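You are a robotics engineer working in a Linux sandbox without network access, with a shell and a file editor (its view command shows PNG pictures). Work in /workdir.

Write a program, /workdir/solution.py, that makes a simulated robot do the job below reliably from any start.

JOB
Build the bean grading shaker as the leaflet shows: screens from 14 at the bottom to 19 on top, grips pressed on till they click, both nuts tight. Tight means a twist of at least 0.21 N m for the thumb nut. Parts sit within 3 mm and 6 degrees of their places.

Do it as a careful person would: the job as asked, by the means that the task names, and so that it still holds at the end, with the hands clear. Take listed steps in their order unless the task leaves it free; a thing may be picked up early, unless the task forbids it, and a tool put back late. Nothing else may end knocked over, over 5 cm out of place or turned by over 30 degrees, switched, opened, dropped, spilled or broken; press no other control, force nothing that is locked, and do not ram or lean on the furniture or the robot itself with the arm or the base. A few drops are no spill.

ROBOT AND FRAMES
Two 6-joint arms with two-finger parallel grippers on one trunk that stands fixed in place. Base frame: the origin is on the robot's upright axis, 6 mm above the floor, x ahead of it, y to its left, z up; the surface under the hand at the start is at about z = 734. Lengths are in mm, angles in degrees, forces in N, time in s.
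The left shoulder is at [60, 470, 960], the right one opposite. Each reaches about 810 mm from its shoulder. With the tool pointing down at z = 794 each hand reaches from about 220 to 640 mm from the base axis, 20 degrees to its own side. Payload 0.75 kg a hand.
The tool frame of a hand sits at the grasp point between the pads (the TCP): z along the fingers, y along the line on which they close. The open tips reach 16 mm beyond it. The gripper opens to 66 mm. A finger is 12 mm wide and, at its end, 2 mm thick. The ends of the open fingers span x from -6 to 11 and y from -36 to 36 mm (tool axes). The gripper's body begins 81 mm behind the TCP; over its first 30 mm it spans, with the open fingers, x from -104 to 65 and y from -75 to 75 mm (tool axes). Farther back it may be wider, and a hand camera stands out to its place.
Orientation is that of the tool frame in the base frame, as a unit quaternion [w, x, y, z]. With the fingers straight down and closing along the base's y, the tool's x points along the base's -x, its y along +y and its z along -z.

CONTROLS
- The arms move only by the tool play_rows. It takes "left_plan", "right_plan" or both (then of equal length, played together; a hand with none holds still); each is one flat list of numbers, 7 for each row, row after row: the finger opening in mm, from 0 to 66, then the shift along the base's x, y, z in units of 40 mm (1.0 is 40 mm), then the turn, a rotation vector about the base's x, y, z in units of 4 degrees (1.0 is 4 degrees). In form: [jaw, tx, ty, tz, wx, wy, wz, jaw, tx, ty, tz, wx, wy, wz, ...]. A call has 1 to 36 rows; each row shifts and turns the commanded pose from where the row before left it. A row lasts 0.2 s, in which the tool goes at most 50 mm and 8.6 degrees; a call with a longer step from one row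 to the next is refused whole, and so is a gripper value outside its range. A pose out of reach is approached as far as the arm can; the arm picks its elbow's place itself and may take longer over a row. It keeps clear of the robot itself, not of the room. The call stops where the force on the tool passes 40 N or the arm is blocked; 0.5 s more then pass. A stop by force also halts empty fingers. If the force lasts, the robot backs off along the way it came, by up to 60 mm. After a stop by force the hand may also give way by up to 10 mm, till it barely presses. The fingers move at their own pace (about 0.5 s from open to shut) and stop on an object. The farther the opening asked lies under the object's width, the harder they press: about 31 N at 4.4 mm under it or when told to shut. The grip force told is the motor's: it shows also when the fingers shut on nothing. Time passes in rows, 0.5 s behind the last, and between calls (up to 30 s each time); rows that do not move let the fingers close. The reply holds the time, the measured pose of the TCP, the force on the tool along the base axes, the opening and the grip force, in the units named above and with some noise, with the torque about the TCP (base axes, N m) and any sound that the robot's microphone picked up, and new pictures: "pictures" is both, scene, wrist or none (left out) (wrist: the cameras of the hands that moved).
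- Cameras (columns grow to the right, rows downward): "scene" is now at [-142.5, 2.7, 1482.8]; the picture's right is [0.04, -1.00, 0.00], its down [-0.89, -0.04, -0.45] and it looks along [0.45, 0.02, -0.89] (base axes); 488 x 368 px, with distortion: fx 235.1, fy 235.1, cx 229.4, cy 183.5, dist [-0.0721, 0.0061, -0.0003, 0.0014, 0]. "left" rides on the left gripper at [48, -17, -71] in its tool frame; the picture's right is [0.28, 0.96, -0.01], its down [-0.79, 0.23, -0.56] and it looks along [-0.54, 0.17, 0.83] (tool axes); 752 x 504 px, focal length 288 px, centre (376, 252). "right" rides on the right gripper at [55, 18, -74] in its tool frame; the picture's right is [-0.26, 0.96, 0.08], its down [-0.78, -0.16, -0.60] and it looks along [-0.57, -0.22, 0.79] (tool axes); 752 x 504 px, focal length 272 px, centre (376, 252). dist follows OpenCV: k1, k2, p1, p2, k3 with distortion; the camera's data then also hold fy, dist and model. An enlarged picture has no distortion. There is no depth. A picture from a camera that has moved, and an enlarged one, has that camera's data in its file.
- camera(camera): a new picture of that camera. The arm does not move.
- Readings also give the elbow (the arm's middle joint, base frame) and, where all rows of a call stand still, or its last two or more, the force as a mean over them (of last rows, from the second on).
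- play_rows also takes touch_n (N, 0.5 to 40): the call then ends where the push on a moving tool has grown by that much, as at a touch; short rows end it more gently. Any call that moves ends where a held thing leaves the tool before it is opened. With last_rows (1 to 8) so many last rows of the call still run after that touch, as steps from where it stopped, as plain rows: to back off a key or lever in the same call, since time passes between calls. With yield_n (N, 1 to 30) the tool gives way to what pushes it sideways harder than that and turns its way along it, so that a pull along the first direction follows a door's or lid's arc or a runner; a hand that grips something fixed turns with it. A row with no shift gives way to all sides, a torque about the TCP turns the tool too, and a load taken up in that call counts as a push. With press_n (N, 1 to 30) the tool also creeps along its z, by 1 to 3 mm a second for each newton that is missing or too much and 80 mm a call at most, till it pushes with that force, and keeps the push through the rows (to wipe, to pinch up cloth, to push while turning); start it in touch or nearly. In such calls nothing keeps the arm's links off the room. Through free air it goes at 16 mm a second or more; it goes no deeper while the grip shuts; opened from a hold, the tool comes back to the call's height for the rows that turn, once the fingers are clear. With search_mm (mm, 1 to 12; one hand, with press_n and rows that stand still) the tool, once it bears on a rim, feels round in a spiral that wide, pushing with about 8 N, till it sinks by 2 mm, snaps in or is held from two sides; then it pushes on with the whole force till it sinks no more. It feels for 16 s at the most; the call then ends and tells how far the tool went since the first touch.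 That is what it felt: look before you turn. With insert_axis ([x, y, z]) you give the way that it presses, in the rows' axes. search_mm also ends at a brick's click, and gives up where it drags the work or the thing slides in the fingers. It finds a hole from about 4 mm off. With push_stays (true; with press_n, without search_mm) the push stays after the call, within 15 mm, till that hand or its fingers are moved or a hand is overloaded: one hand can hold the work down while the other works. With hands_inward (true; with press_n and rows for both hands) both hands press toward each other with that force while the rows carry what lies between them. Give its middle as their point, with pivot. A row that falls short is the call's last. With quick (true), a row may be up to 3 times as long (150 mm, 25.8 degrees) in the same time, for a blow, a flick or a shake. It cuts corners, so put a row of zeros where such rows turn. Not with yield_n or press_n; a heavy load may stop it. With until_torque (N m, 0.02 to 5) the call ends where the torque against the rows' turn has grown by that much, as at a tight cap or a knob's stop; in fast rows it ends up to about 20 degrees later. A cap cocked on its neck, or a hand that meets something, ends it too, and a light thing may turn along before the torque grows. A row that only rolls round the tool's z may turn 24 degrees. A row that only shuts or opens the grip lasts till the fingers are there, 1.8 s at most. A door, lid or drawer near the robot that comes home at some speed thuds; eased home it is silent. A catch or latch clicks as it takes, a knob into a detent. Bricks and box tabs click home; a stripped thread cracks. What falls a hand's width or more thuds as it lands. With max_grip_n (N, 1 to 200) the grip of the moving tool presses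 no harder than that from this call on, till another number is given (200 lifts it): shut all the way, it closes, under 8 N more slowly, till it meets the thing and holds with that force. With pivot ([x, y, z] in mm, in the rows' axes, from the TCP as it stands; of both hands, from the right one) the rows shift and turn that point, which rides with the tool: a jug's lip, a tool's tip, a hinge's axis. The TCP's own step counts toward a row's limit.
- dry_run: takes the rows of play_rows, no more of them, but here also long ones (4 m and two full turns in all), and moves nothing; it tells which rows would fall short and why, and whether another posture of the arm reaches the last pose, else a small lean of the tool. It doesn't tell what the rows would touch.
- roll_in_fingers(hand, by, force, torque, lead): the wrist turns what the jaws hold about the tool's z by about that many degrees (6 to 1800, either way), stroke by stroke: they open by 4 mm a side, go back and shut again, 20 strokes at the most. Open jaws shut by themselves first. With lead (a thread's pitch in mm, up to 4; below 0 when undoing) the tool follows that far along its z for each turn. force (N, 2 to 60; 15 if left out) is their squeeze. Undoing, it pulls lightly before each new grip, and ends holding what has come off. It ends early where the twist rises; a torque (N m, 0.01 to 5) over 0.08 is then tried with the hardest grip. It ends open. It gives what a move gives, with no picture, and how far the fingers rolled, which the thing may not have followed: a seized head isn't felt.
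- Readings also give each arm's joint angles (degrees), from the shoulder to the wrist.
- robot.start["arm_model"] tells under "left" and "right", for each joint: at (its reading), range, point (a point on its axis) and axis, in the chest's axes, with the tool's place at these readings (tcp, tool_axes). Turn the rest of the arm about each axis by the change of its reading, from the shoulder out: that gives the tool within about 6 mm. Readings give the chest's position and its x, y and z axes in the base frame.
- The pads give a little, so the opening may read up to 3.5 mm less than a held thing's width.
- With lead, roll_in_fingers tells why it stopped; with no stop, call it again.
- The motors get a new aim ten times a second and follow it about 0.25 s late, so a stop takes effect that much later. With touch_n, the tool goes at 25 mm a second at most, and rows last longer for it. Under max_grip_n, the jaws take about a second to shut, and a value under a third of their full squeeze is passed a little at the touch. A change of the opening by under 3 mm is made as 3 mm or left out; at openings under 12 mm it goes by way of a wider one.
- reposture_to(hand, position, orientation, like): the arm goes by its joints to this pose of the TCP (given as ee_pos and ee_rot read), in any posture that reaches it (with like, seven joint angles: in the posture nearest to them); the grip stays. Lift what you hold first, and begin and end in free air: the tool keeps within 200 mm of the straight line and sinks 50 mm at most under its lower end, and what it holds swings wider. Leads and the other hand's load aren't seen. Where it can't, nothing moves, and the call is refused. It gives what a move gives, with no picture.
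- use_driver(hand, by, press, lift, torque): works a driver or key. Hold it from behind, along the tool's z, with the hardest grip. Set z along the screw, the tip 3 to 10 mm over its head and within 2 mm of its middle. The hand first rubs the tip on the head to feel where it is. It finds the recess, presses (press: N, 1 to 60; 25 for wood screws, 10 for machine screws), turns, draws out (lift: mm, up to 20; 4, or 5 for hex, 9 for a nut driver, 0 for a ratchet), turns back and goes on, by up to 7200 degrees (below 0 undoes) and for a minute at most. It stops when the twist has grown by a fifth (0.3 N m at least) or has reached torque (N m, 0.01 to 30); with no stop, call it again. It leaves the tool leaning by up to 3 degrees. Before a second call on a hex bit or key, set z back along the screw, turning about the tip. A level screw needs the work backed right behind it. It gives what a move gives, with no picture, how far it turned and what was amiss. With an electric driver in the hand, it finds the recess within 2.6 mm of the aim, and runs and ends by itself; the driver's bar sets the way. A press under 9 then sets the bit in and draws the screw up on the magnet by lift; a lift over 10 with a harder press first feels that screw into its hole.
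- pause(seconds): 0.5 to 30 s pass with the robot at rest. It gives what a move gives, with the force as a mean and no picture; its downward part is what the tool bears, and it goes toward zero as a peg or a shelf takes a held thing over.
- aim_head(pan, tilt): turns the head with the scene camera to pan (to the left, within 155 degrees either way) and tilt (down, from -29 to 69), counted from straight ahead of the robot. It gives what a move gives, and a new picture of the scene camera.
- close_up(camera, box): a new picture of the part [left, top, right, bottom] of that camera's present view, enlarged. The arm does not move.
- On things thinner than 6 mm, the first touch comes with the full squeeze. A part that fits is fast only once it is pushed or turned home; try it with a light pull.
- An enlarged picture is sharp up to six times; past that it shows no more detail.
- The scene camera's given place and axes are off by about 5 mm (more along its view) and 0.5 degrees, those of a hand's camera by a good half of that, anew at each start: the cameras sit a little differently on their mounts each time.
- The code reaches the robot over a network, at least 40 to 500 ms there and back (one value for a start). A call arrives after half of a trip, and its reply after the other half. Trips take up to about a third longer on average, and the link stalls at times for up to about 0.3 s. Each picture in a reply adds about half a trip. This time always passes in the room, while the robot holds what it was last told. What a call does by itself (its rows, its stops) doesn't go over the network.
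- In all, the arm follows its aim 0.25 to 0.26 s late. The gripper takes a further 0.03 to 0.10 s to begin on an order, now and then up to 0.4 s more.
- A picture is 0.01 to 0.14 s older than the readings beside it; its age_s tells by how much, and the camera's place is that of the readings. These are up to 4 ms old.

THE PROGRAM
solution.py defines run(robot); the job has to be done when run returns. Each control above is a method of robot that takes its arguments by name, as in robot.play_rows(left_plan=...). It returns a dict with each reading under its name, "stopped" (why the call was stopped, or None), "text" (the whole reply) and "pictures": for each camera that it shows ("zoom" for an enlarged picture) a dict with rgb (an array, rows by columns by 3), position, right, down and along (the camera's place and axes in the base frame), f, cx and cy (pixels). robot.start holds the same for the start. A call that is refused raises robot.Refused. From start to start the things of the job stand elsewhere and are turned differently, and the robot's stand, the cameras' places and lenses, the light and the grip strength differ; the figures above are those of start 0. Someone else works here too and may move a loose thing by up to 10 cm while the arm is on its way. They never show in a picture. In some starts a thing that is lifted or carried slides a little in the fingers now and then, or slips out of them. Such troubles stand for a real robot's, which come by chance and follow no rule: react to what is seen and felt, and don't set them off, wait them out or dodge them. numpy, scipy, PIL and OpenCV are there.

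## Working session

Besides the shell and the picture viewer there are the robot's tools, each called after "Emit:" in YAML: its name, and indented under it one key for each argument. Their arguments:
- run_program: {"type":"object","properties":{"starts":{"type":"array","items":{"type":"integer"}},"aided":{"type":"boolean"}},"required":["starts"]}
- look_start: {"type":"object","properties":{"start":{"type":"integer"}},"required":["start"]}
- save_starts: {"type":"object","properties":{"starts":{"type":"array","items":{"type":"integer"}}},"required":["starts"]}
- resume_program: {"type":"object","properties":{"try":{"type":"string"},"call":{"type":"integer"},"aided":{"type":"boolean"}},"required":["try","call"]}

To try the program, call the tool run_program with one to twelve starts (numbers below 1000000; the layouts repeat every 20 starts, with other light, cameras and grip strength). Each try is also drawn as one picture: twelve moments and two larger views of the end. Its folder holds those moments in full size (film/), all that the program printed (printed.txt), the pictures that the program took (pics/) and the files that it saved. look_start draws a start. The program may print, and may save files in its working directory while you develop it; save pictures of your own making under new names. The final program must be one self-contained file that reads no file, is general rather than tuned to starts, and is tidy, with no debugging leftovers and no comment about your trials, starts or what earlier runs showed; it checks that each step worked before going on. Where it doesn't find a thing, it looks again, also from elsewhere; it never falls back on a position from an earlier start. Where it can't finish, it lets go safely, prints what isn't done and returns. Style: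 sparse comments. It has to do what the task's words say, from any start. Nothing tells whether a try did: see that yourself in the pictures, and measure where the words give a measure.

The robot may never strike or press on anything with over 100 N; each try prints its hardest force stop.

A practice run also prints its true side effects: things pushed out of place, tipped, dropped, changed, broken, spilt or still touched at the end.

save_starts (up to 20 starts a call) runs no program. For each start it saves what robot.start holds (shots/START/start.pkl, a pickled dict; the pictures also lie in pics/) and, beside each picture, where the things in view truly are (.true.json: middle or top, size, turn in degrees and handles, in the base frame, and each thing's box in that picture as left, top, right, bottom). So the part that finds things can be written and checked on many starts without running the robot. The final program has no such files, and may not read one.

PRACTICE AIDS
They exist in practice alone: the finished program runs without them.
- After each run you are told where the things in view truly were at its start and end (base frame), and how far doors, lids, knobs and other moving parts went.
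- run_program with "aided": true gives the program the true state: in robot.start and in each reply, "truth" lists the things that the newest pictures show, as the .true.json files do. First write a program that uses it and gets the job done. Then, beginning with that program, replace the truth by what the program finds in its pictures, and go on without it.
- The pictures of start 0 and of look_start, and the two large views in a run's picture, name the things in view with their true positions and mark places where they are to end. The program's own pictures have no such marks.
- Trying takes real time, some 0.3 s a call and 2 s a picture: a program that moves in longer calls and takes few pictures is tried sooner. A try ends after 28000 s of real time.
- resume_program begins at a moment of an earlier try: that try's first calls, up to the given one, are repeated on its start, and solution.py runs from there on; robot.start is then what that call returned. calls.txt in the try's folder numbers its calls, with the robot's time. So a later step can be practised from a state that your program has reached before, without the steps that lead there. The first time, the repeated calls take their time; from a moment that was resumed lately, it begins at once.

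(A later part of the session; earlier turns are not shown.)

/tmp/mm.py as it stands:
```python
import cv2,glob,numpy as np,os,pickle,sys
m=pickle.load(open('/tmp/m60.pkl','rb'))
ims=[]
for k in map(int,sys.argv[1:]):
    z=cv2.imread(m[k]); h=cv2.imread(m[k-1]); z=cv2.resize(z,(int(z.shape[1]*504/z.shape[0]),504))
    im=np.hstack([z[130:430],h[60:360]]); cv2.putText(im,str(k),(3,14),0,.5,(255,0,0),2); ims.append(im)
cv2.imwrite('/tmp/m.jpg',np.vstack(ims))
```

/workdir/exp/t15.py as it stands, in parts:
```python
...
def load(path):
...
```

View /tmp/m.jpg

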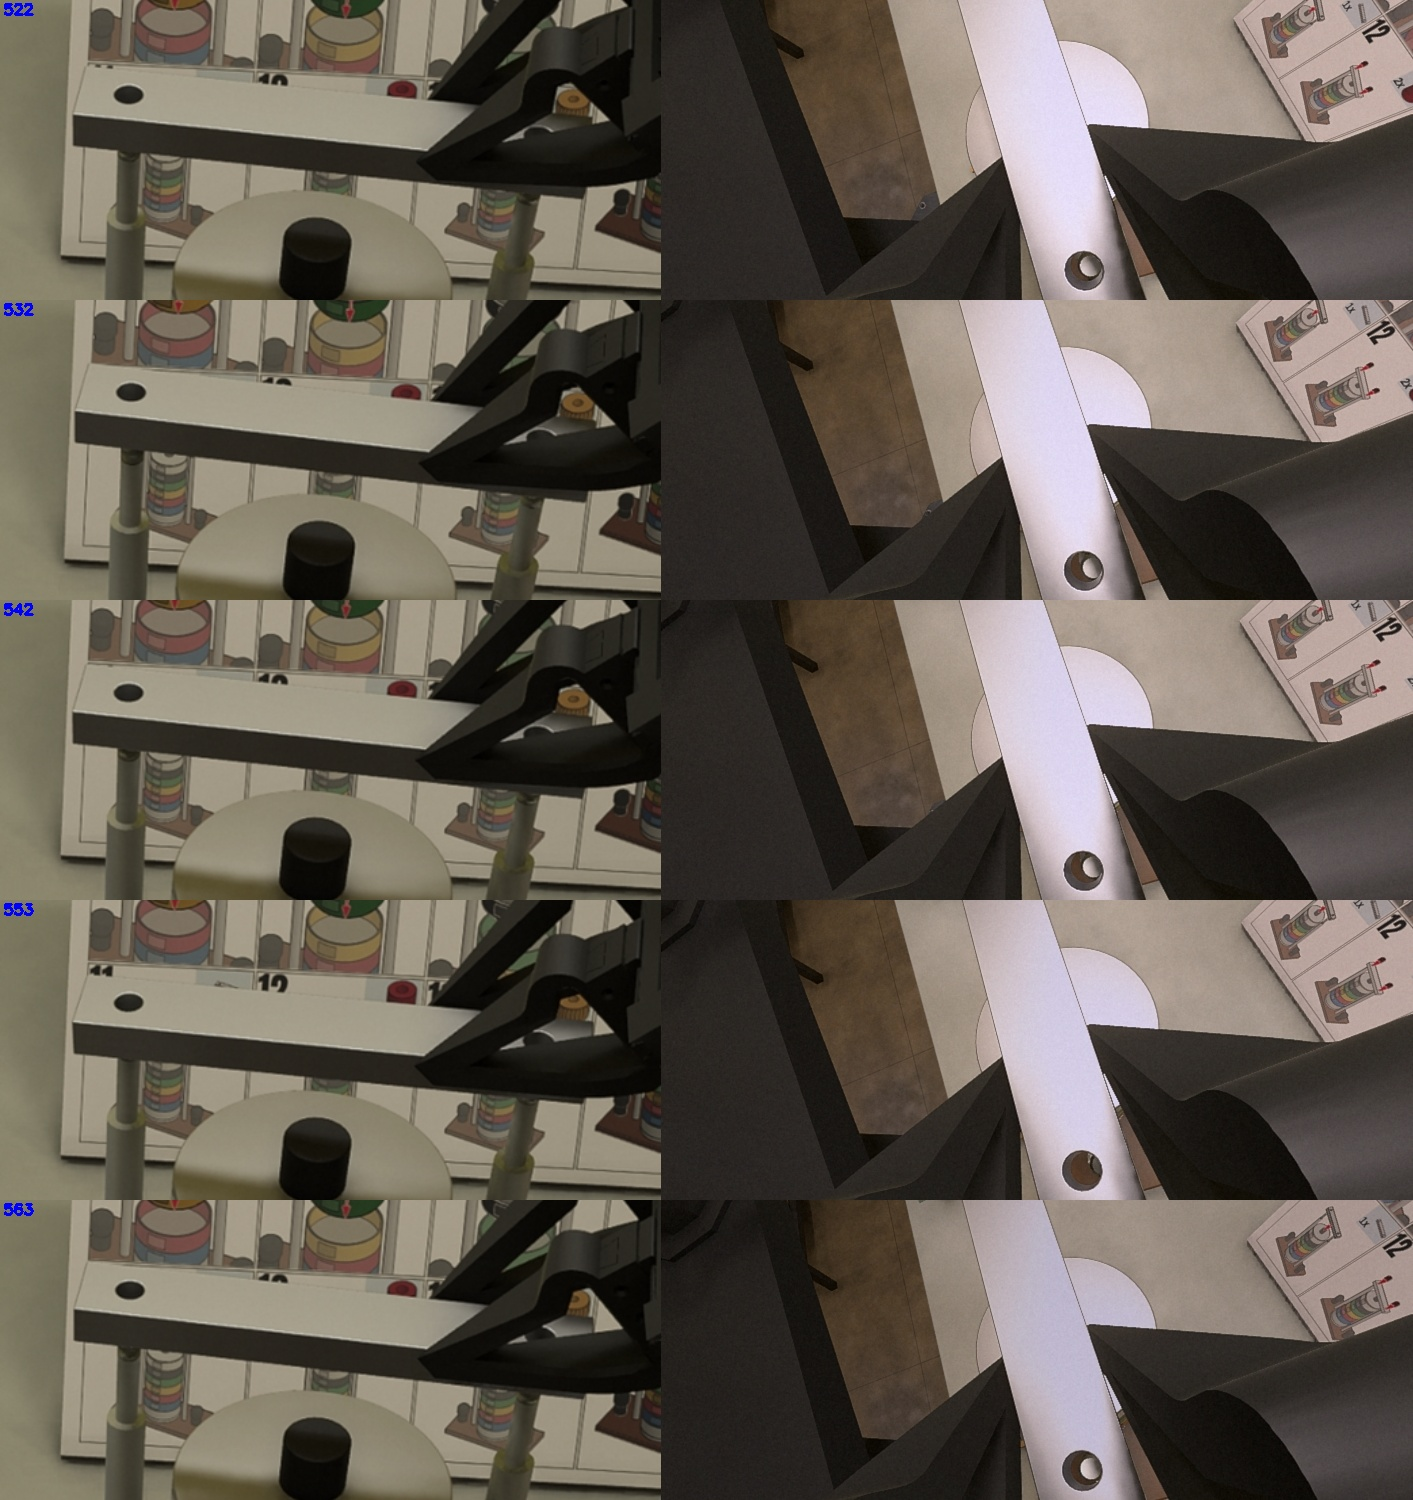

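```bash
cd /workdir && python3 - <<'E'
import pickle
m=pickle.load(open('/tmp/m60.pkl','rb')); print([k for k in m if k>900 and 'zoom' in m[k]][:14])
E
sed -n '925,960p' runs/034_start60/calls.txt | tr '\n' ';'; python3 /tmp/mm.py 920 925 929 934 
```

```text
[901, 905, 910, 914, 920, 924, 929, 933, 938, 947, 958, 959, 960, 961]
925 1129.1 s play_rows;926 1130.1 s play_rows;927 1131.3 s play_rows;928 1131.4 s camera;929 1131.5 s close_up;930 1133.2 s play_rows;931 1134.4 s play_rows;932 1134.4 s camera;933 1134.6 s close_up;934 1136.2 s play_rows;935 1137.4 s play_rows;936 1138.8 s play_rows;937 1138.9 s camera;938 1139.0 s close_up;939 1141.2 s play_rows;940 1143.4 s play_rows;941 1145.0 s play_rows;942 1149.6 s play_rows;943 1150.5 s reposture_to;944 1153.5 s play_rows;945 1153.5 s camera;946 1154.1 s camera;947 1154.2 s close_up;948 1156.7 s play_rows;949 1158.4 s play_rows;950 1160.0 s play_rows;951 1161.6 s play_rows;952 1164.2 s play_rows;953 1165.4 s play_rows;954 1167.4 s play_rows;955 1168.4 s play_rows;956 1170.0 s play_rows;957 1174.4 s play_rows;958 1174.5 s close_up;959 1174.6 s close_up;960 1174.7 s close_up;Traceback (most recent call last):
  File "/tmp/mm.py", line 5, in <module>
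    z=cv2.imread(m[k]); h=cv2.imread(m[k-1]); z=cv2.resize(z,(int(z.shape[1]*504/z.shape[0]),504))
                 ~^^^
KeyError: 925
```

```bash
cd /workdir && python3 /tmp/mm.py 652 774 929 938 947
```

```text
Traceback (most recent call last):
  File "/tmp/mm.py", line 5, in <module>
    z=cv2.imread(m[k]); h=cv2.imread(m[k-1]); z=cv2.resize(z,(int(z.shape[1]*504/z.shape[0]),504))
                 ~^^^
KeyError: 652
```

View /tmp/m.jpg

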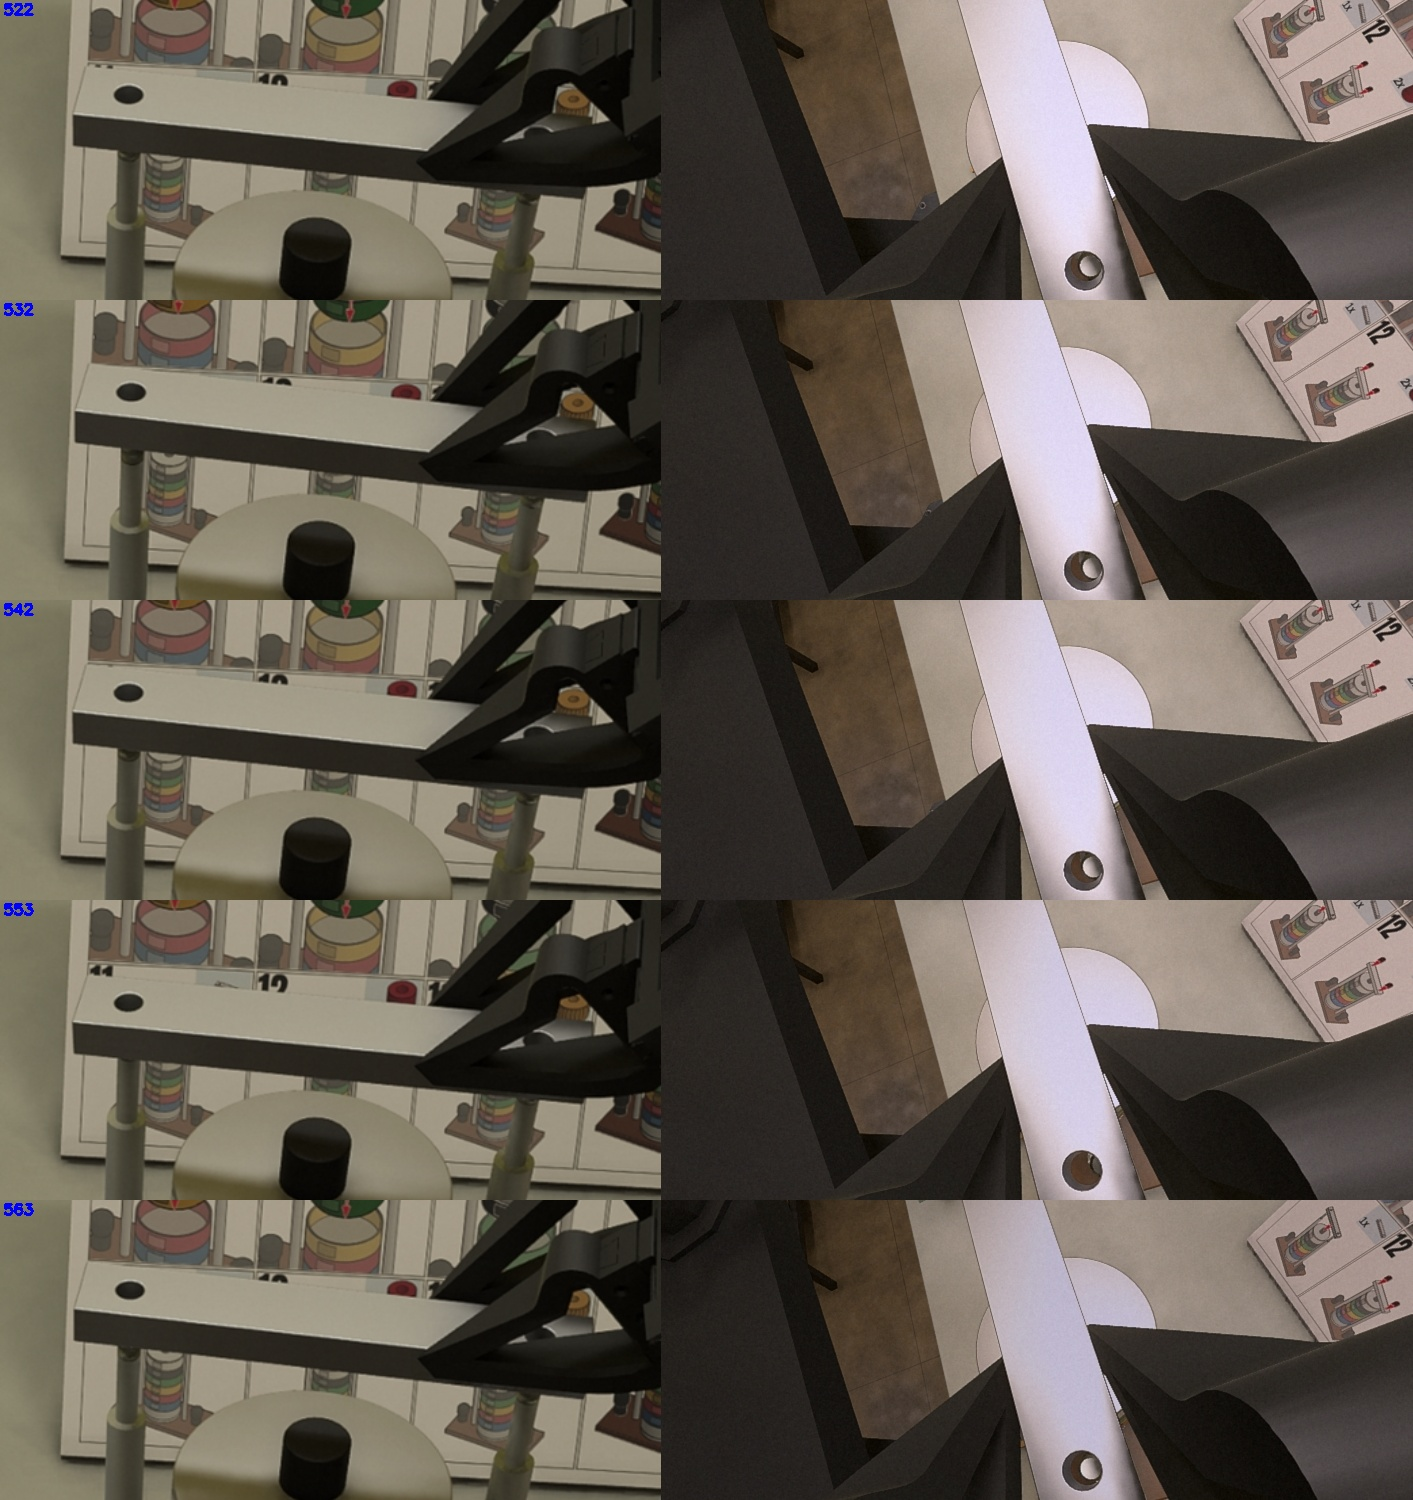

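```bash
cd /workdir && wc -l src/*.py && cat src/h_job.py
```

```text
  120 src/a_kin.py
  338 src/b_vision.py
  136 src/c_parts.py
  229 src/d_arm.py
  155 src/e_find.py
  186 src/f_cell.py
  348 src/g_plan.py
  413 src/h_job.py
 1925 total


# ---------------------------------------------------------------- the job

LOOKOUTS = [((340, 230, 1085), 50, 25, -45), ((400, 330, 890), 40, 5, 70), ((520, 300, 900), 70, 30, 40),
            ((300, 250, 880), 60, -5, -30), ((380, 260, 860), 45, 42, 0), ((420, 250, 1060), 40, 35, 130)]
FASTENED = ('grip', 'nut')
TIGHT, TOLERANCE = .21, 3


class Job(Planner):
    def park(self, but=None):
        for arm in self.arms:
            if self.head is None:
                home = arm.solve(arm.home)
                arm.follow([arm.q - rad([0, 13, 0, 0, 0, 0]), home - rad([0, 4, 0, 0, 0, 0]), home])
            elif arm is not but and not arm.parked:
                self.travel(arm, arm.home)

    def reach(self, arm, T, jaw):
        self.park(arm)
        arm.jaw = jaw
        self.travel(arm, T)

    def survey(self):
        """Finds the parts, and learns the errors of both arms from their cameras."""
        self.park()
        for pan, tilt in ((0, 50), (-7, 53), (3, 48)):
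            self.aim_head(pan, tilt)
            self.parts, self.base, view = [], None, self.overview()
            self.gauge(view)
            self.recognise(view, KIT + KIT)
            if len(self.parts) == len(KIT):
                break
        if self.base is None:
            raise Trouble('the base was not found')
        self.clutter, self.uneven = clutter(view, self.parts)
        for arm in self.arms:
            self.register(arm, self.hand_view(arm).freeze(), 9, 3)
            for (x, y, z), yaw, lean, roll in LOOKOUTS:
                R = rz(rad(-yaw * arm.sign)) @ ry(-rad(lean)) @ rz(rad(-roll * arm.sign)) @ DOWN
                T = pose([x, self.base.p[1] + y * arm.sign, z], R)
                if cheapest(arm, [[T]], 66, self.obstacles(arm))[0] < 3:
                    with suppress(Trouble):
                        self.travel(arm, T)
                        self.register(arm, self.hand_view(arm).freeze(), *((5, 1.5) if arm.sightings else (9, 3)))
            self.park()
        self.adjust(view)
        self.recognise(view, KIT, True)
        self.clutter, self.uneven = clutter(view, self.parts, [seen for arm in self.arms for _, seen, _ in arm.sightings])
        for arm in self.arms:
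            arm.sightings = [(q, Frame(seen.T), covariance) for q, seen, covariance in arm.sightings]
        self.first, self.seats = (view, [p.middle for p in self.parts]), seats_on(self.base)

    def loose(self, seat):
        """The part for a seat; where the head does not see one, the hands look behind and beside the shaker."""
        away = unit((self.base.p - self.head.p) * [1, 1, 0])
        spots = self.base.p + np.array([130 * away, 250 * away, -110 * away, 250 * Y, -250 * Y])
        for spot, arm in product(spots, self.arms):
            found = [p for p in self.parts if p.name == seat.name and all(s.part is not p for s in self.seats)]
            if found:
                found.sort(key=lambda p: (not seat.near(p), p.p[1] * np.sign(seat.local[0, 3])))
                return next(p for p in found if p is found[-1] or seat.near(p) or self.access(p, 15) < 15)
            turned = [rz(rad(yaw)) @ ry(rad(lean)) @ DOWN for yaw in range(0, 360, 20) for lean in (-35, -20, 20, 35)]
            options = [[pose(spot - R @ [-20, 0, 200], R)] for R in turned]
            i = cheapest(arm, options, 66, self.obstacles(arm), None, 3)[1]
            if i is not None:
                self.reach(arm, options[i][0], 66)
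                self.recognise(self.hand_view(arm), KIT, True)
        raise Trouble(f'the {seat.name} was not found')

    def grasp(self, arm, part, G):
        way, lean = self.way_out(part), 4 * (part.kind == 'bar')
        room = clearance(arm, arm.solve(part.T @ G), part.width + PLAY, self.obstacles(arm, part))[1]
        jaw = part.width + PLAY + np.clip(room - PLAY / 2, 0, 10)
        self.reach(arm, shifted(part.T @ G, way[0]), jaw)
        for shift in (way[-1], 30 * Z):
            arm.settle(shifted(part.T @ G, shift), 3)
            if (self.measure(arm, part, [4, 4, lean], [lean, lean, 8]) < .8
                    and self.measure(arm, part, 5, 6, (2 * part.radius + 110,), False) < .65):
                raise Trouble(f'the {part.name} is not where it was')
        T = part.T @ G
        T = shifted(T, max(0, TABLE + 2 - apply(T, TIPS)[:, 2].min()) * Z)
        arm.settle(shifted(T, 28 * Z), 2 if room > 10 else 1)
        if not arm.lower(T, 16, 5, 6):
            raise Trouble(f'the way to the {part.name} is blocked')
        arm.settle(T, 1.2, 3)
        arm.grip(0, part.squeeze)
        if not arm.has(part):
            arm.grip(jaw)
            raise Trouble(f'the {part.name} is not between the fingers')

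    def pick(self, arm, part, G):
        self.grasp(arm, part, G)
        part.attach(arm.tool)
        arm.held, part.hold, part.turned = part, G, 0.0
        arm.leave(self.way_out(part)[::-1])
        self.check_hold(arm)

    def check_hold(self, arm, spans=(), learn=True):
        """Finds how the part lies in the fingers now."""
        part, local = arm.held, arm.held.local
        if self.measure(arm, part, 3, [4, 9, 4], spans, learn) < .65:
            part.local = local
            if self.measure(arm, part, 6, 10, (2 * part.radius + 110,), False) < .5:
                part.local = local
                raise Trouble(f'the {part.name} has shifted in the hand')

    def let_go(self, arm, way):
        part, arm.held = arm.held, None
        part.attach(None)
        arm.grip(part.width + 14)
        arm.leave(way[::-1])

    def lay_down(self, arm, T):
        part, local = arm.held, arm.held.local
        part.T = T
        holds = [H for _, H in (self.picking(arm, part, G) for G in (inv(local), part.hold)) if H is not None]
        part.local = local
        if not holds:
            raise Trouble(f'the {part.name} cannot be laid down there')
        goal = T @ holds[0]
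        self.travel(arm, shifted(goal, HOVER * Z))
        with suppress(Trouble):
            self.check_hold(arm)
        lowest = apply(goal, np.vstack([apply(part.local, part.points), TIPS]))[:, 2].min()
        goal = shifted(goal, (TABLE - lowest) * Z)
        arm.settle(shifted(goal, 14 * Z), 2)
        arm.lower(goal, 6, -1.5)
        self.let_go(arm, [HOVER * Z])
        part.T = T

    def insert(self, arm, part, seat):
        yaw = self.placing(arm, part, inv(part.local), seat)[1]
        if yaw is None:
            raise Trouble(f'the {part.name} cannot be brought to its place as it is held')

        def goal(shift, turn=0):
            return shifted(seat.over(0, yaw - turn), shift) @ inv(part.local)

        way, below = seat.approach(part), self.seats[self.seats.index(seat) - 1]
        mouth = .7 * below.offset(below.part) if part.kind in ('screen', 'lid') else .5 * X * (part.kind == 'bar')
        spans = (2 * part.radius + 110,) + (70,) * (part.kind in ('nut', 'buffer'))
        self.travel(arm, goal(way[0]))
        self.check_hold(arm, spans[:1])
        arm.follow(arm.line(goal(way[-1])), 15)
        started = False
        for attempt in range(9):
            if not started:
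                # The cameras are least sure along the head's line of sight, so later tries zigzag that way.
                aim = mouth + .35 * attempt * (-1) ** attempt * X + self.rng.normal() * .08 * attempt * Y
                turn = self.rng.normal() * rad(.1) * attempt
                arm.settle(goal(aim + (seat.depth + 7) * Z, turn), 1.5)
                self.check_hold(arm, spans)
                arm.settle(goal(aim + (seat.depth + 3) * Z, turn), .7)
            else:
                aim, turn = mouth + .2 * (aim - mouth), turn / 2
            start, end = min(seat.depth, seat.height(part)) - 5, seat.depth - 8 if part.kind == 'nut' else -3
            arm.lower(goal(aim, turn), start, end, 7 if started else 4)
            self.check_hold(arm, spans, False)
            if seat.bears(part) and seat.height(part) < (12 if part.kind in FASTENED else 3):
                break
            started = seat.bears(part) and not started
            if not started:
                arm.leave([max(0, seat.p[2] + seat.depth + 7 - part.p[2]) * Z])
                if part.local[:3, 2] @ part.hold[2, :3] < np.cos(rad(20)):
                    raise Trouble(f'the {part.name} has turned in the fingers')
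        else:
            raise Trouble(f'the {part.name} does not go on')
        if part.radius > 20 and norm(seat.offset(part)) > 1.2:
            arm.follow(arm.line(shifted(arm.tool.T, -seat.offset(part) - Z)), 5, False)
        if part.kind == 'nut':
            arm.follow(arm.path([goal(seat.height(part) * Z, turn) for turn in rad(range(10, 51, 10))]), 25, False, 3)
        self.let_go(arm, [d + 12 * Z for d in way] if part.radius > 20 else [38 * Z])

    def press(self, grip, seat):
        """Presses on a grip with the shut fingers, harder and harder, till it clicks."""
        _, arm, G = self.touching(grip, seat, pokes(grip))
        if arm is None:
            raise Trouble('the grip cannot be reached')
        self.reach(arm, seat.over(25) @ G, 0)
        arm.settle(seat.over(12) @ G, 2)
        if self.measure(arm, grip, [1, 1, 3], [2, 2, 0], (140,)) < .5:
            raise Trouble('the grip is not on its pin')
        T = seat.over(max(0, seat.height(grip) - 1)) @ G
        arm.settle(shifted(T, 6 * Z), 1.5)
        sunk = 0
        for push in (0, 5, 10, 15, 20, 24, 28, 32):
            arm.follow(arm.line(shifted(T, -sunk * Z)), 5, False, push)
            sunk = max(0, T[2, 3] - arm.tool.p[2])
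            if self.clicked() or sunk > 9:
                break
        arm.leave([35 * Z])

    def clicked(self):
        return any(sound in arm.heard for arm in self.arms for sound in ('snap', 'click'))

    def screw(self, nut, seat):
        """Runs a nut down stroke by stroke, and turns on till the hardest grip slips over its knurl."""
        arm, G, yaws = self.sweep(nut, seat)
        angles, jaw, testing, slips = deg(yaws[0] - np.array(yaws[1:])), nut.width + 13, False, 0
        if len(yaws) < 5:
            raise Trouble('the thumb nut cannot be turned where it is')

        def at(yaw, up=0.0):
            return seat.over(np.clip(nut.p[2] - seat.p[2], -2, seat.depth) + up, yaw)

        self.reach(arm, at(yaws[0], 30) @ G, jaw)
        self.measure(arm, nut, [.5, .5, 2], [1, 1, 0], (130,))
        while slips < 4:
            if nut.turned > 3800:
                raise Trouble('the thumb nut does not get tight')
            first = yaws[0] - testing * rad(self.rng.uniform(0, 15))
            arm.settle(at(first) @ G, 1.5)
            nut.T = at(0)
            if self.measure(arm, nut, [.3, .3, 1], [.5, .5, 0], learn=False) < .5:
                raise Trouble('the thumb nut is not on its rod')
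            arm.settle(at(first) @ G, 1, 2)
            for squeeze in (7, 200):  # A soft first touch keeps the stack from being jolted.
                arm.grip(0, squeeze)
            if not arm.has(nut):
                raise Trouble('the thumb nut is not between the fingers')
            # A long slip would roll the nut out of the fingers, so near the end the strokes go in pieces.
            near = nut.turned > 1500 or seat.height(nut) < 2
            pieces = [[8], [16], [24], [32]] if testing else np.array_split(angles, len(yaws) // 2 if near else 1)
            changes, twist = arm.stroke(seat.T, pieces, jaw, not testing)
            nut.turned += pieces[len(changes) - 1][-1]
            seat.caught = nut.turned > 700
            slipped = max(changes) > .05 and min(changes) < -.05
            slips = slips + 1 + (twist >= TIGHT) if slipped else max(0, slips - .5)
            testing = slipped or (near and not testing and (len(changes) < len(pieces) or abs(changes[-1]) > .05))
        seat.caught = seat.done = True
        arm.leave([35 * Z])

    def nudge(self, lid, seat):
        arm, T, side = self.nudging(lid, seat)
        if arm is None:
            raise Trouble('the lid cannot be reached')
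        away = 29 * side + 30 * Z
        self.reach(arm, shifted(T, away), 0)
        self.measure(arm, lid, [1, 1, 0], 0, (220,))
        arm.settle(T, 1.5)
        asked = 0
        for _ in range(12):
            self.measure(arm, lid, [1.5, 1.5, 0], 0, (220,), False)
            gone = (T[:3, 3] - arm.tool.p) @ side
            if seat.offset(lid) @ side < .9 or gone > 20 or asked > gone + 4:
                break
            room = clearance(arm, arm.q, 0, apply(lid.T, lid.shapes[0].cloud(1.5)))[1]
            asked = max(asked + 1, gone + room)
            arm.follow(arm.line(shifted(T, -asked * side)), 5, False)
        arm.leave([12 * side, away])

    def straighten(self):
        """Pushes the stack back where it has crept aside."""
        *drums, top = [seat for seat in self.seats if seat.done and seat.part.radius > 20]
        for attempt in range(5):
            for seat in drums:
                seat.part.T = seat.T
            self.locate([self.enlarge(seat.p + 20 * Z, 220) for seat in (drums[1], top)], top.part, [2.5, 2.5, 0], 0)
            if attempt == 4 or norm(top.offset(top.part)) < 1.8:
                break
            with suppress(Trouble):
                self.nudge(top.part, top)
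                self.park()
            self.get_clear()

    def misplaced(self):
        for seat in self.seats:
            if seat.name == 'buffer':
                self.locate([self.enlarge(seat.p, 130)], seat.part, [2, 2, 0], 0)
        return [seat.name for seat in self.seats if norm(seat.offset(seat.part)) > TOLERANCE]

    def lay_aside(self, part, arm, G, T):
        self.pick(arm, part, G)
        self.lay_down(arm, T)
        self.measure(arm, part, [6, 6, 0], [0, 0, 12])

    def tow(self, arm, seat, G, shift):
        self.grasp(arm, seat.part, G)
        seat.part.T, start, goal = seat.T, arm.tool.p, shifted(arm.tool.T, shift)
        with suppress(Trouble):
            arm.follow(arm.line(goal, False), 4, False)
            lag = start + shift - arm.tool.p
            arm.follow(arm.line(shifted(goal, lag.clip(-30, 30) * [1, 1, 0]), False), 4, False)
            arm.follow([arm.q], 4, False)
        self.base.T = shifted(self.base.T, (arm.tool.p - start) * [1, 1, 0])
        arm.grip(seat.part.width + 14)
        arm.leave([HOVER * Z])
        self.follow_base(self.enlarge(self.base.middle, 400))

    def make_room(self, part, seat):
        """Moves what hems a part in: a loose neighbour is laid aside, the shaker is drawn along by a grip."""
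        for other in self.hindrances(part):
            if other is self.base:
                way = self.towing(part, seat)
                if way:
                    return self.tow(*way)
            else:
                way = self.relay(other, next(s for s in self.seats if s.name == other.name), 25, part)
                if way:
                    return self.lay_aside(other, *way)

    def bring(self, part, seat, attempt):
        cost, arm, G = self.plan(part, seat, attempt)
        way = self.relay(part, seat, min(cost, 30) - 2.5) if cost > 5 + attempt / 2 else None
        if way:
            self.lay_aside(part, *way)
            cost, arm, G = self.plan(part, seat)
        if arm is None:
            self.make_room(part, seat)
            raise Trouble(f'the {part.name} cannot be reached')
        self.pick(arm, part, G)
        self.insert(arm, part, seat)

    def withdraw(self):
        """Lays down what is still held and brings both hands clear."""
        for arm in self.arms:
            part = arm.held
            if part and arm.has(part) and not any(seat.bears(part) for seat in self.seats):
                arm.leave(self.way_out(part)[::-1])
                for T in sorted(self.free_places(part, 80), key=lambda T: gap(T, part.T)[0]):
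                    if arm.held and arm.has(part):
                        with suppress(Trouble):
                            self.lay_down(arm, T)
            elif part:
                part.attach(None)
                arm.held = None
            if not arm.held and not arm.parked:
                arm.grip(max(arm.jaw, arm.width + 14 * (arm.jaw == 0 and arm.width > .7)))
                arm.leave([35 * Z])
        self.park()

    def sits(self, part, seat):
        """Whether the head sees the part home in its seat."""
        if not seat.near(part):
            return False
        mm = 2.5 if part.radius > 20 else .6
        part.T = seat.over(np.clip(part.p[2] - seat.p[2], 0, seat.depth))
        view = self.enlarge(part.middle, 2 * part.points[:, 0].max() + 110)
        self.locate([view], part, [mm, mm, 2 + seat.depth / 5], [2.5, 2.5, 0])
        highest = seat.depth if part.kind in FASTENED else 3.5 if part.radius > 20 else 2.4
        if not self.shows(view, part) or seat.height(part) > highest:
            return False
        if part.kind in LOOSE_FITS:
            part.T = seat.T
            self.locate([view], part, [mm, mm, 0], 0)
        return norm(seat.offset(part)) < (4.5 if part.radius > 20 else 2.6)

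    def judge(self, part, seat):
        part.attach(self.base)
        if part.kind == 'grip' and self.clicked():
            seat.caught = seat.done = True
        seat.part = part if seat.caught or self.sits(part, seat) else None
        if not seat.part:
            part.attach(None)
        elif part.kind not in FASTENED:
            seat.done = True
        if seat.done and part.kind not in LOOSE_FITS:
            part.T = seat.T

    def mount(self, seat):
        fault = 'it does not sit right'
        for arm in self.arms:
            arm.heard = ''
        for attempt in range(8):
            part = seat.part
            try:
                if not part:
                    part = self.loose(seat)
                    self.bring(part, seat, attempt)
                    part.attach(self.base)
                if part.kind == 'grip' and not self.clicked():
                    self.press(part, seat)
                if part.kind == 'nut':
                    self.screw(part, seat)
                self.park()
            except (Trouble, self.robot.Refused, ValueError) as trouble:
                fault = trouble
                self.get_clear()
            view = self.overview()
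            self.follow_base(view)
            if part:
                self.judge(part, seat)
            self.review(view)
            if seat.done:
                return
        raise Trouble(f'the {seat.name} could not be mounted: {fault}')

    def get_clear(self):
        for _ in range(3):
            with suppress(Trouble):
                self.withdraw()
                if not any(arm.held for arm in self.arms):
                    return
        raise Trouble('the hands could not be brought clear')


def run(robot):
    job = Job(robot)
    try:
        job.survey()
        for seat in job.seats:
            job.mount(seat)
            if seat.part.kind in ('bar', 'buffer', 'nut'):
                job.straighten()
        off = ', '.join(job.misplaced())
        print(f'All parts are on, but these sit over {TOLERANCE} mm off: {off}.' if off else 'The shaker is built.')
    except Exception as trouble:
        with suppress(Exception):
            job.get_clear()
        missing = ', '.join(seat.name for seat in job.seats if not seat.done) if job.seats else 'all parts'
        print(f'Stopped: {trouble}. Not mounted: {missing or "nothing"}.')
```

```bash
cd /workdir && cat src/f_cell.py
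```

```text
# ---------------------------------------------------------------- looking

class Cell:
    """The robot, and the table as far as it has been seen."""

    def __init__(self, robot):
        self.robot = robot
        self.arms = [Arm(robot, side) for side in SHOULDER]
        self.arms[1].other, self.arms[0].other = self.arms
        self.links = [link for arm in self.arms for link in arm.links]
        self.parts, self.scale, self.clutter = [], 1.0, np.zeros((0, 3))
        self.head = self.whole = self.base = self.first = self.uneven = None
        self.seats, self.rng = [], np.random.default_rng(0)

    def aim_head(self, pan, tilt):
        self.whole = self.robot.aim_head(pan=pan, tilt=tilt)['pictures']['scene']
        self.head = Frame(camera_pose(self.whole))

    def enlarge(self, point, span, arm=None):
        """An enlarged picture, `span` mm high at the point, from the head or from a hand."""
        camera, whole = (arm.camera, self.robot.start['pictures'][arm.side]) if arm else (self.head, self.whole)
        C = apply(inv(camera.T), point)
        x = C[:2] / max(C[2], 1)
        k1, k2 = whole.get('dist', (0, 0))[:2]
        size = np.array(whole['rgb'].shape[1::-1])
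        half = size / 2 * np.clip(span * whole['f'] / max(C[2], 1) / size[1], 1 / 6, .9)
        c = x * (1 + k1 * (x @ x) + k2 * (x @ x) ** 2) * whole['f'] + [whole['cx'], whole['cy']]
        c = c.clip(half, size - half)
        reply = self.robot.close_up(camera=arm.side if arm else 'scene', box=[int(v) for v in (*c - half, *c + half)])
        return View(reply['pictures']['zoom'], camera, self.links)

    def hand_view(self, arm):
        return View(self.robot.camera(camera=arm.side)['pictures'][arm.side], arm.camera, self.links)

    def overview(self):
        return stitch([self.enlarge(apply(self.head.T, [x, y, 1000]), 400) for y in (-130, 190) for x in (-470, 10, 490)])

    def rescale(self, k, views=()):
        foot = np.r_[self.head.p[:2], TABLE]
        for frame in [self.head, *self.parts, *views]:
            frame.T = shifted(frame.T, (k - 1) * (frame.p - foot))
        self.scale *= k
        for part in self.parts:
            part.resize(self.scale)

    def gauge(self, view):
        """Takes a first size of the kit from the coloured screens."""
        def score(scale):
            return sum(find(view, Part(*row, scale, np.eye(4)), []) for row in KIT[1:5])

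        self.scale = max(np.arange(.94, 1.07, .02), key=score)
        self.recognise(view, KIT[:7])
        height = self.head.p[2] - TABLE
        frees = [Free(self.head, [0, 0, 10], 0, pose(self.head.p))] + [p.sliding(10, 0) for p in self.parts]
        fit([(view, p) for p in self.parts], frees, self.parts, (4, 3, 2.5))
        self.rescale(height / (self.head.p[2] - TABLE))

    def recognise(self, view, rows=KIT, fallen=False):
        """Adds the parts of the kit that the picture shows."""
        for row in rows:
            if sum(p.name == row[1] for p in self.parts) < KIT.count(row):
                part = Part(*row, self.scale, np.eye(4))
                if find(view, part, self.parts, fallen, self.foreign) > part.sure:
                    self.parts.append(part)
                    self.base = part if part.kind == 'base' else self.base

    def foreign(self, part):
        """Whether this is a look-alike that has lain there from the start."""
        if self.first is None:
            return False
        view, places = self.first
        return (cdist([part.middle], places).min() > 15 and support([(view, part)], [], 1.8)[0] > .6
                and likeness(view, table_grey(view), part, []) > .3)

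    def register(self, arm, view, mm, degrees):
        """Finds where a hand camera truly was for a frozen view and learns the arm's errors from it."""
        pairs = [(view, p) for p in self.parts]
        first, best = view.T, (0.0,)
        for seed in range(3):
            view.T = first
            search(pairs, Free(view, mm, degrees, arm.tool.T @ pose([0, 0, -150])), self.parts, 5000, seed=seed)
            covariance = fit(pairs, [Free(view, 5, 1)], self.parts)
            best = max(best, (support(pairs, self.parts)[0], view.T, covariance), key=lambda item: item[0])
            if best[0] > .7:
                break
        if best[0] < .55:
            return False
        view.T = best[1]
        arm.sightings.append((arm.q, view, best[2]))
        arm.calibrate()
        return True

    def adjust(self, overview):
        """Fits the parts and all views together, then takes the kit's size from the arms' travel."""
        views = [view for arm in self.arms for _, view, _ in arm.sightings]
        frees = [Free(self.head, [0, 0, 10], [.7, .7, 0], WORK)] + [Free(v, 5, 1) for v in views]
        fit(list(product([overview] + views, self.parts)), frees + [p.sliding(5, 5) for p in self.parts],
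            self.parts, (4, 2.5, 2), 5)
        misfits = []
        for k in (.99, 1, 1.01):
            self.rescale(k, views)
            misfits.append(sum(arm.calibrate() for arm in self.arms))
            self.rescale(1 / k, views)
        a, b, _ = np.polyfit([-.01, 0, .01], misfits, 2)
        self.rescale(1 + np.clip(-b / (2 * max(a, 1)), -.04, .04), views)
        return [arm.calibrate() for arm in self.arms]

    def locate(self, views, part, mm, degrees, frees=()):
        """Fits a part, the base and further frames to the views; returns how well the part shows, and the covariance."""
        own = [(view, part) for view in views]
        free = Free(part, mm, degrees, pose(part.middle, part.parent and part.parent.T[:3, :3]))
        play = [Free(p, [.5, .5, 0], 0) for p in self.shaker() if p is not part and p.kind in LOOSE_FITS]
        frees, best = [*frees, free, self.base.sliding(1.5, .7), *play], (-1,)
        first = [f.x for f in frees]
        for seed in range(3):
            for f, x in zip(frees, first):
                f.set(x)
            if seed:
                search(own, free, self.parts, seed=seed)
            covariance = fit(list(product(views, self.parts)), frees, self.parts, (5 if seed else 11, 4, 2.5))
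            share, count = support(own, self.parts, 1.8)
            best = max(best, (share * (count > 20), [f.x for f in frees], covariance), key=lambda item: item[0])
            if best[0] > .8:
                break
        for f, x in zip(frees, best[1]):
            f.set(x)
        return best[0], best[2]

    def measure(self, arm, part, mm, degrees, spans=(), learn=True):
        """Finds the tool, the base and a part in fresh pictures; returns how well they confirm the part."""
        hand = self.hand_view(arm)
        views = [hand] + [self.enlarge(part.middle, span, camera) for span, camera in zip(spans, (None, arm))]
        fixed = [(hand, p) for p in self.parts if p is not part]
        tool = Free(arm.tool, 2, .5, arm.camera.T)
        if support(fixed, self.parts, 3)[0] < .65:
            tool = Free(arm.tool, 4, 1.5, arm.camera.T)
            search(fixed, tool, self.parts)
        fit(fixed, [tool], self.parts, (6, 3), 6)
        share, covariance = self.locate(views, part, mm, degrees, [tool])
        seen = arm.tool.T
        if learn and support(fixed, self.parts)[0] > .6:
            arm.sightings.append((arm.q, Frame(arm.camera.T), covariance[:6, :6]))
            camera, load = arm.camera.T, part.T
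            arm.calibrate()
            seen = arm.tool.T = camera @ inv(arm.camera.local)
            part.T = load
        arm.trim = seen @ inv(arm.modelled(arm.q))
        steady, count = support(list(product(views, self.shaker())), self.parts, 2.5)
        if spans and count > 60 and steady < .5:
            raise Trouble('the base is not where it was')
        return share

    def shaker(self):
        return [p for p in self.parts if p.rides_on(self.base)]

    def shows(self, view, part):
        """Whether the picture confirms the part or, where it is mostly hidden, cannot deny it."""
        share, count = support([(view, part)], self.parts, 1.8)
        hidden = count <= .5 * support([(view, part)], [])[1]
        return hidden or (share > .6 and likeness(view, table_grey(view), part, self.parts) > .3)

    def follow_base(self, view):
        pairs, first = [(view, p) for p in self.shaker()], self.base.T
        fit(pairs, [self.base.sliding(2, 1)], self.parts)
        best = (support(pairs, self.parts, 1.8)[0], self.base.T)
        for seed in range(6):
            if best[0] < .8 - .03 * seed:
                self.base.T = first
                search(pairs, self.base.sliding(10 + 12 * seed, 4 + 4 * seed), self.parts, 8000, seed=seed)
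                fit(pairs, [self.base.sliding(5, 3)], self.parts)
                best = max(best, (support(pairs, self.parts, 1.8)[0], self.base.T), key=lambda item: item[0])
        self.base.T = best[1]

    def review(self, view):
        """Finds the loose parts again that have moved or fallen."""
        lost = [p for p in self.parts if not p.rides_on(self.base) and not self.shows(view, p)]
        self.parts = [p for p in self.parts if p not in lost]
        self.recognise(view, KIT, True)
        for part in lost:
            if part.kind in LOOSE_FITS and all(p.name != part.name for p in self.parts):
                part.T = pose([*part.p[:2], TABLE + 10], part.T[:3, :3])
                self.parts.append(part)
                if self.locate([view], part, [25, 25, 6], [12, 12, 20])[0] < .7 or not self.shows(view, part):
                    self.parts.remove(part)
```

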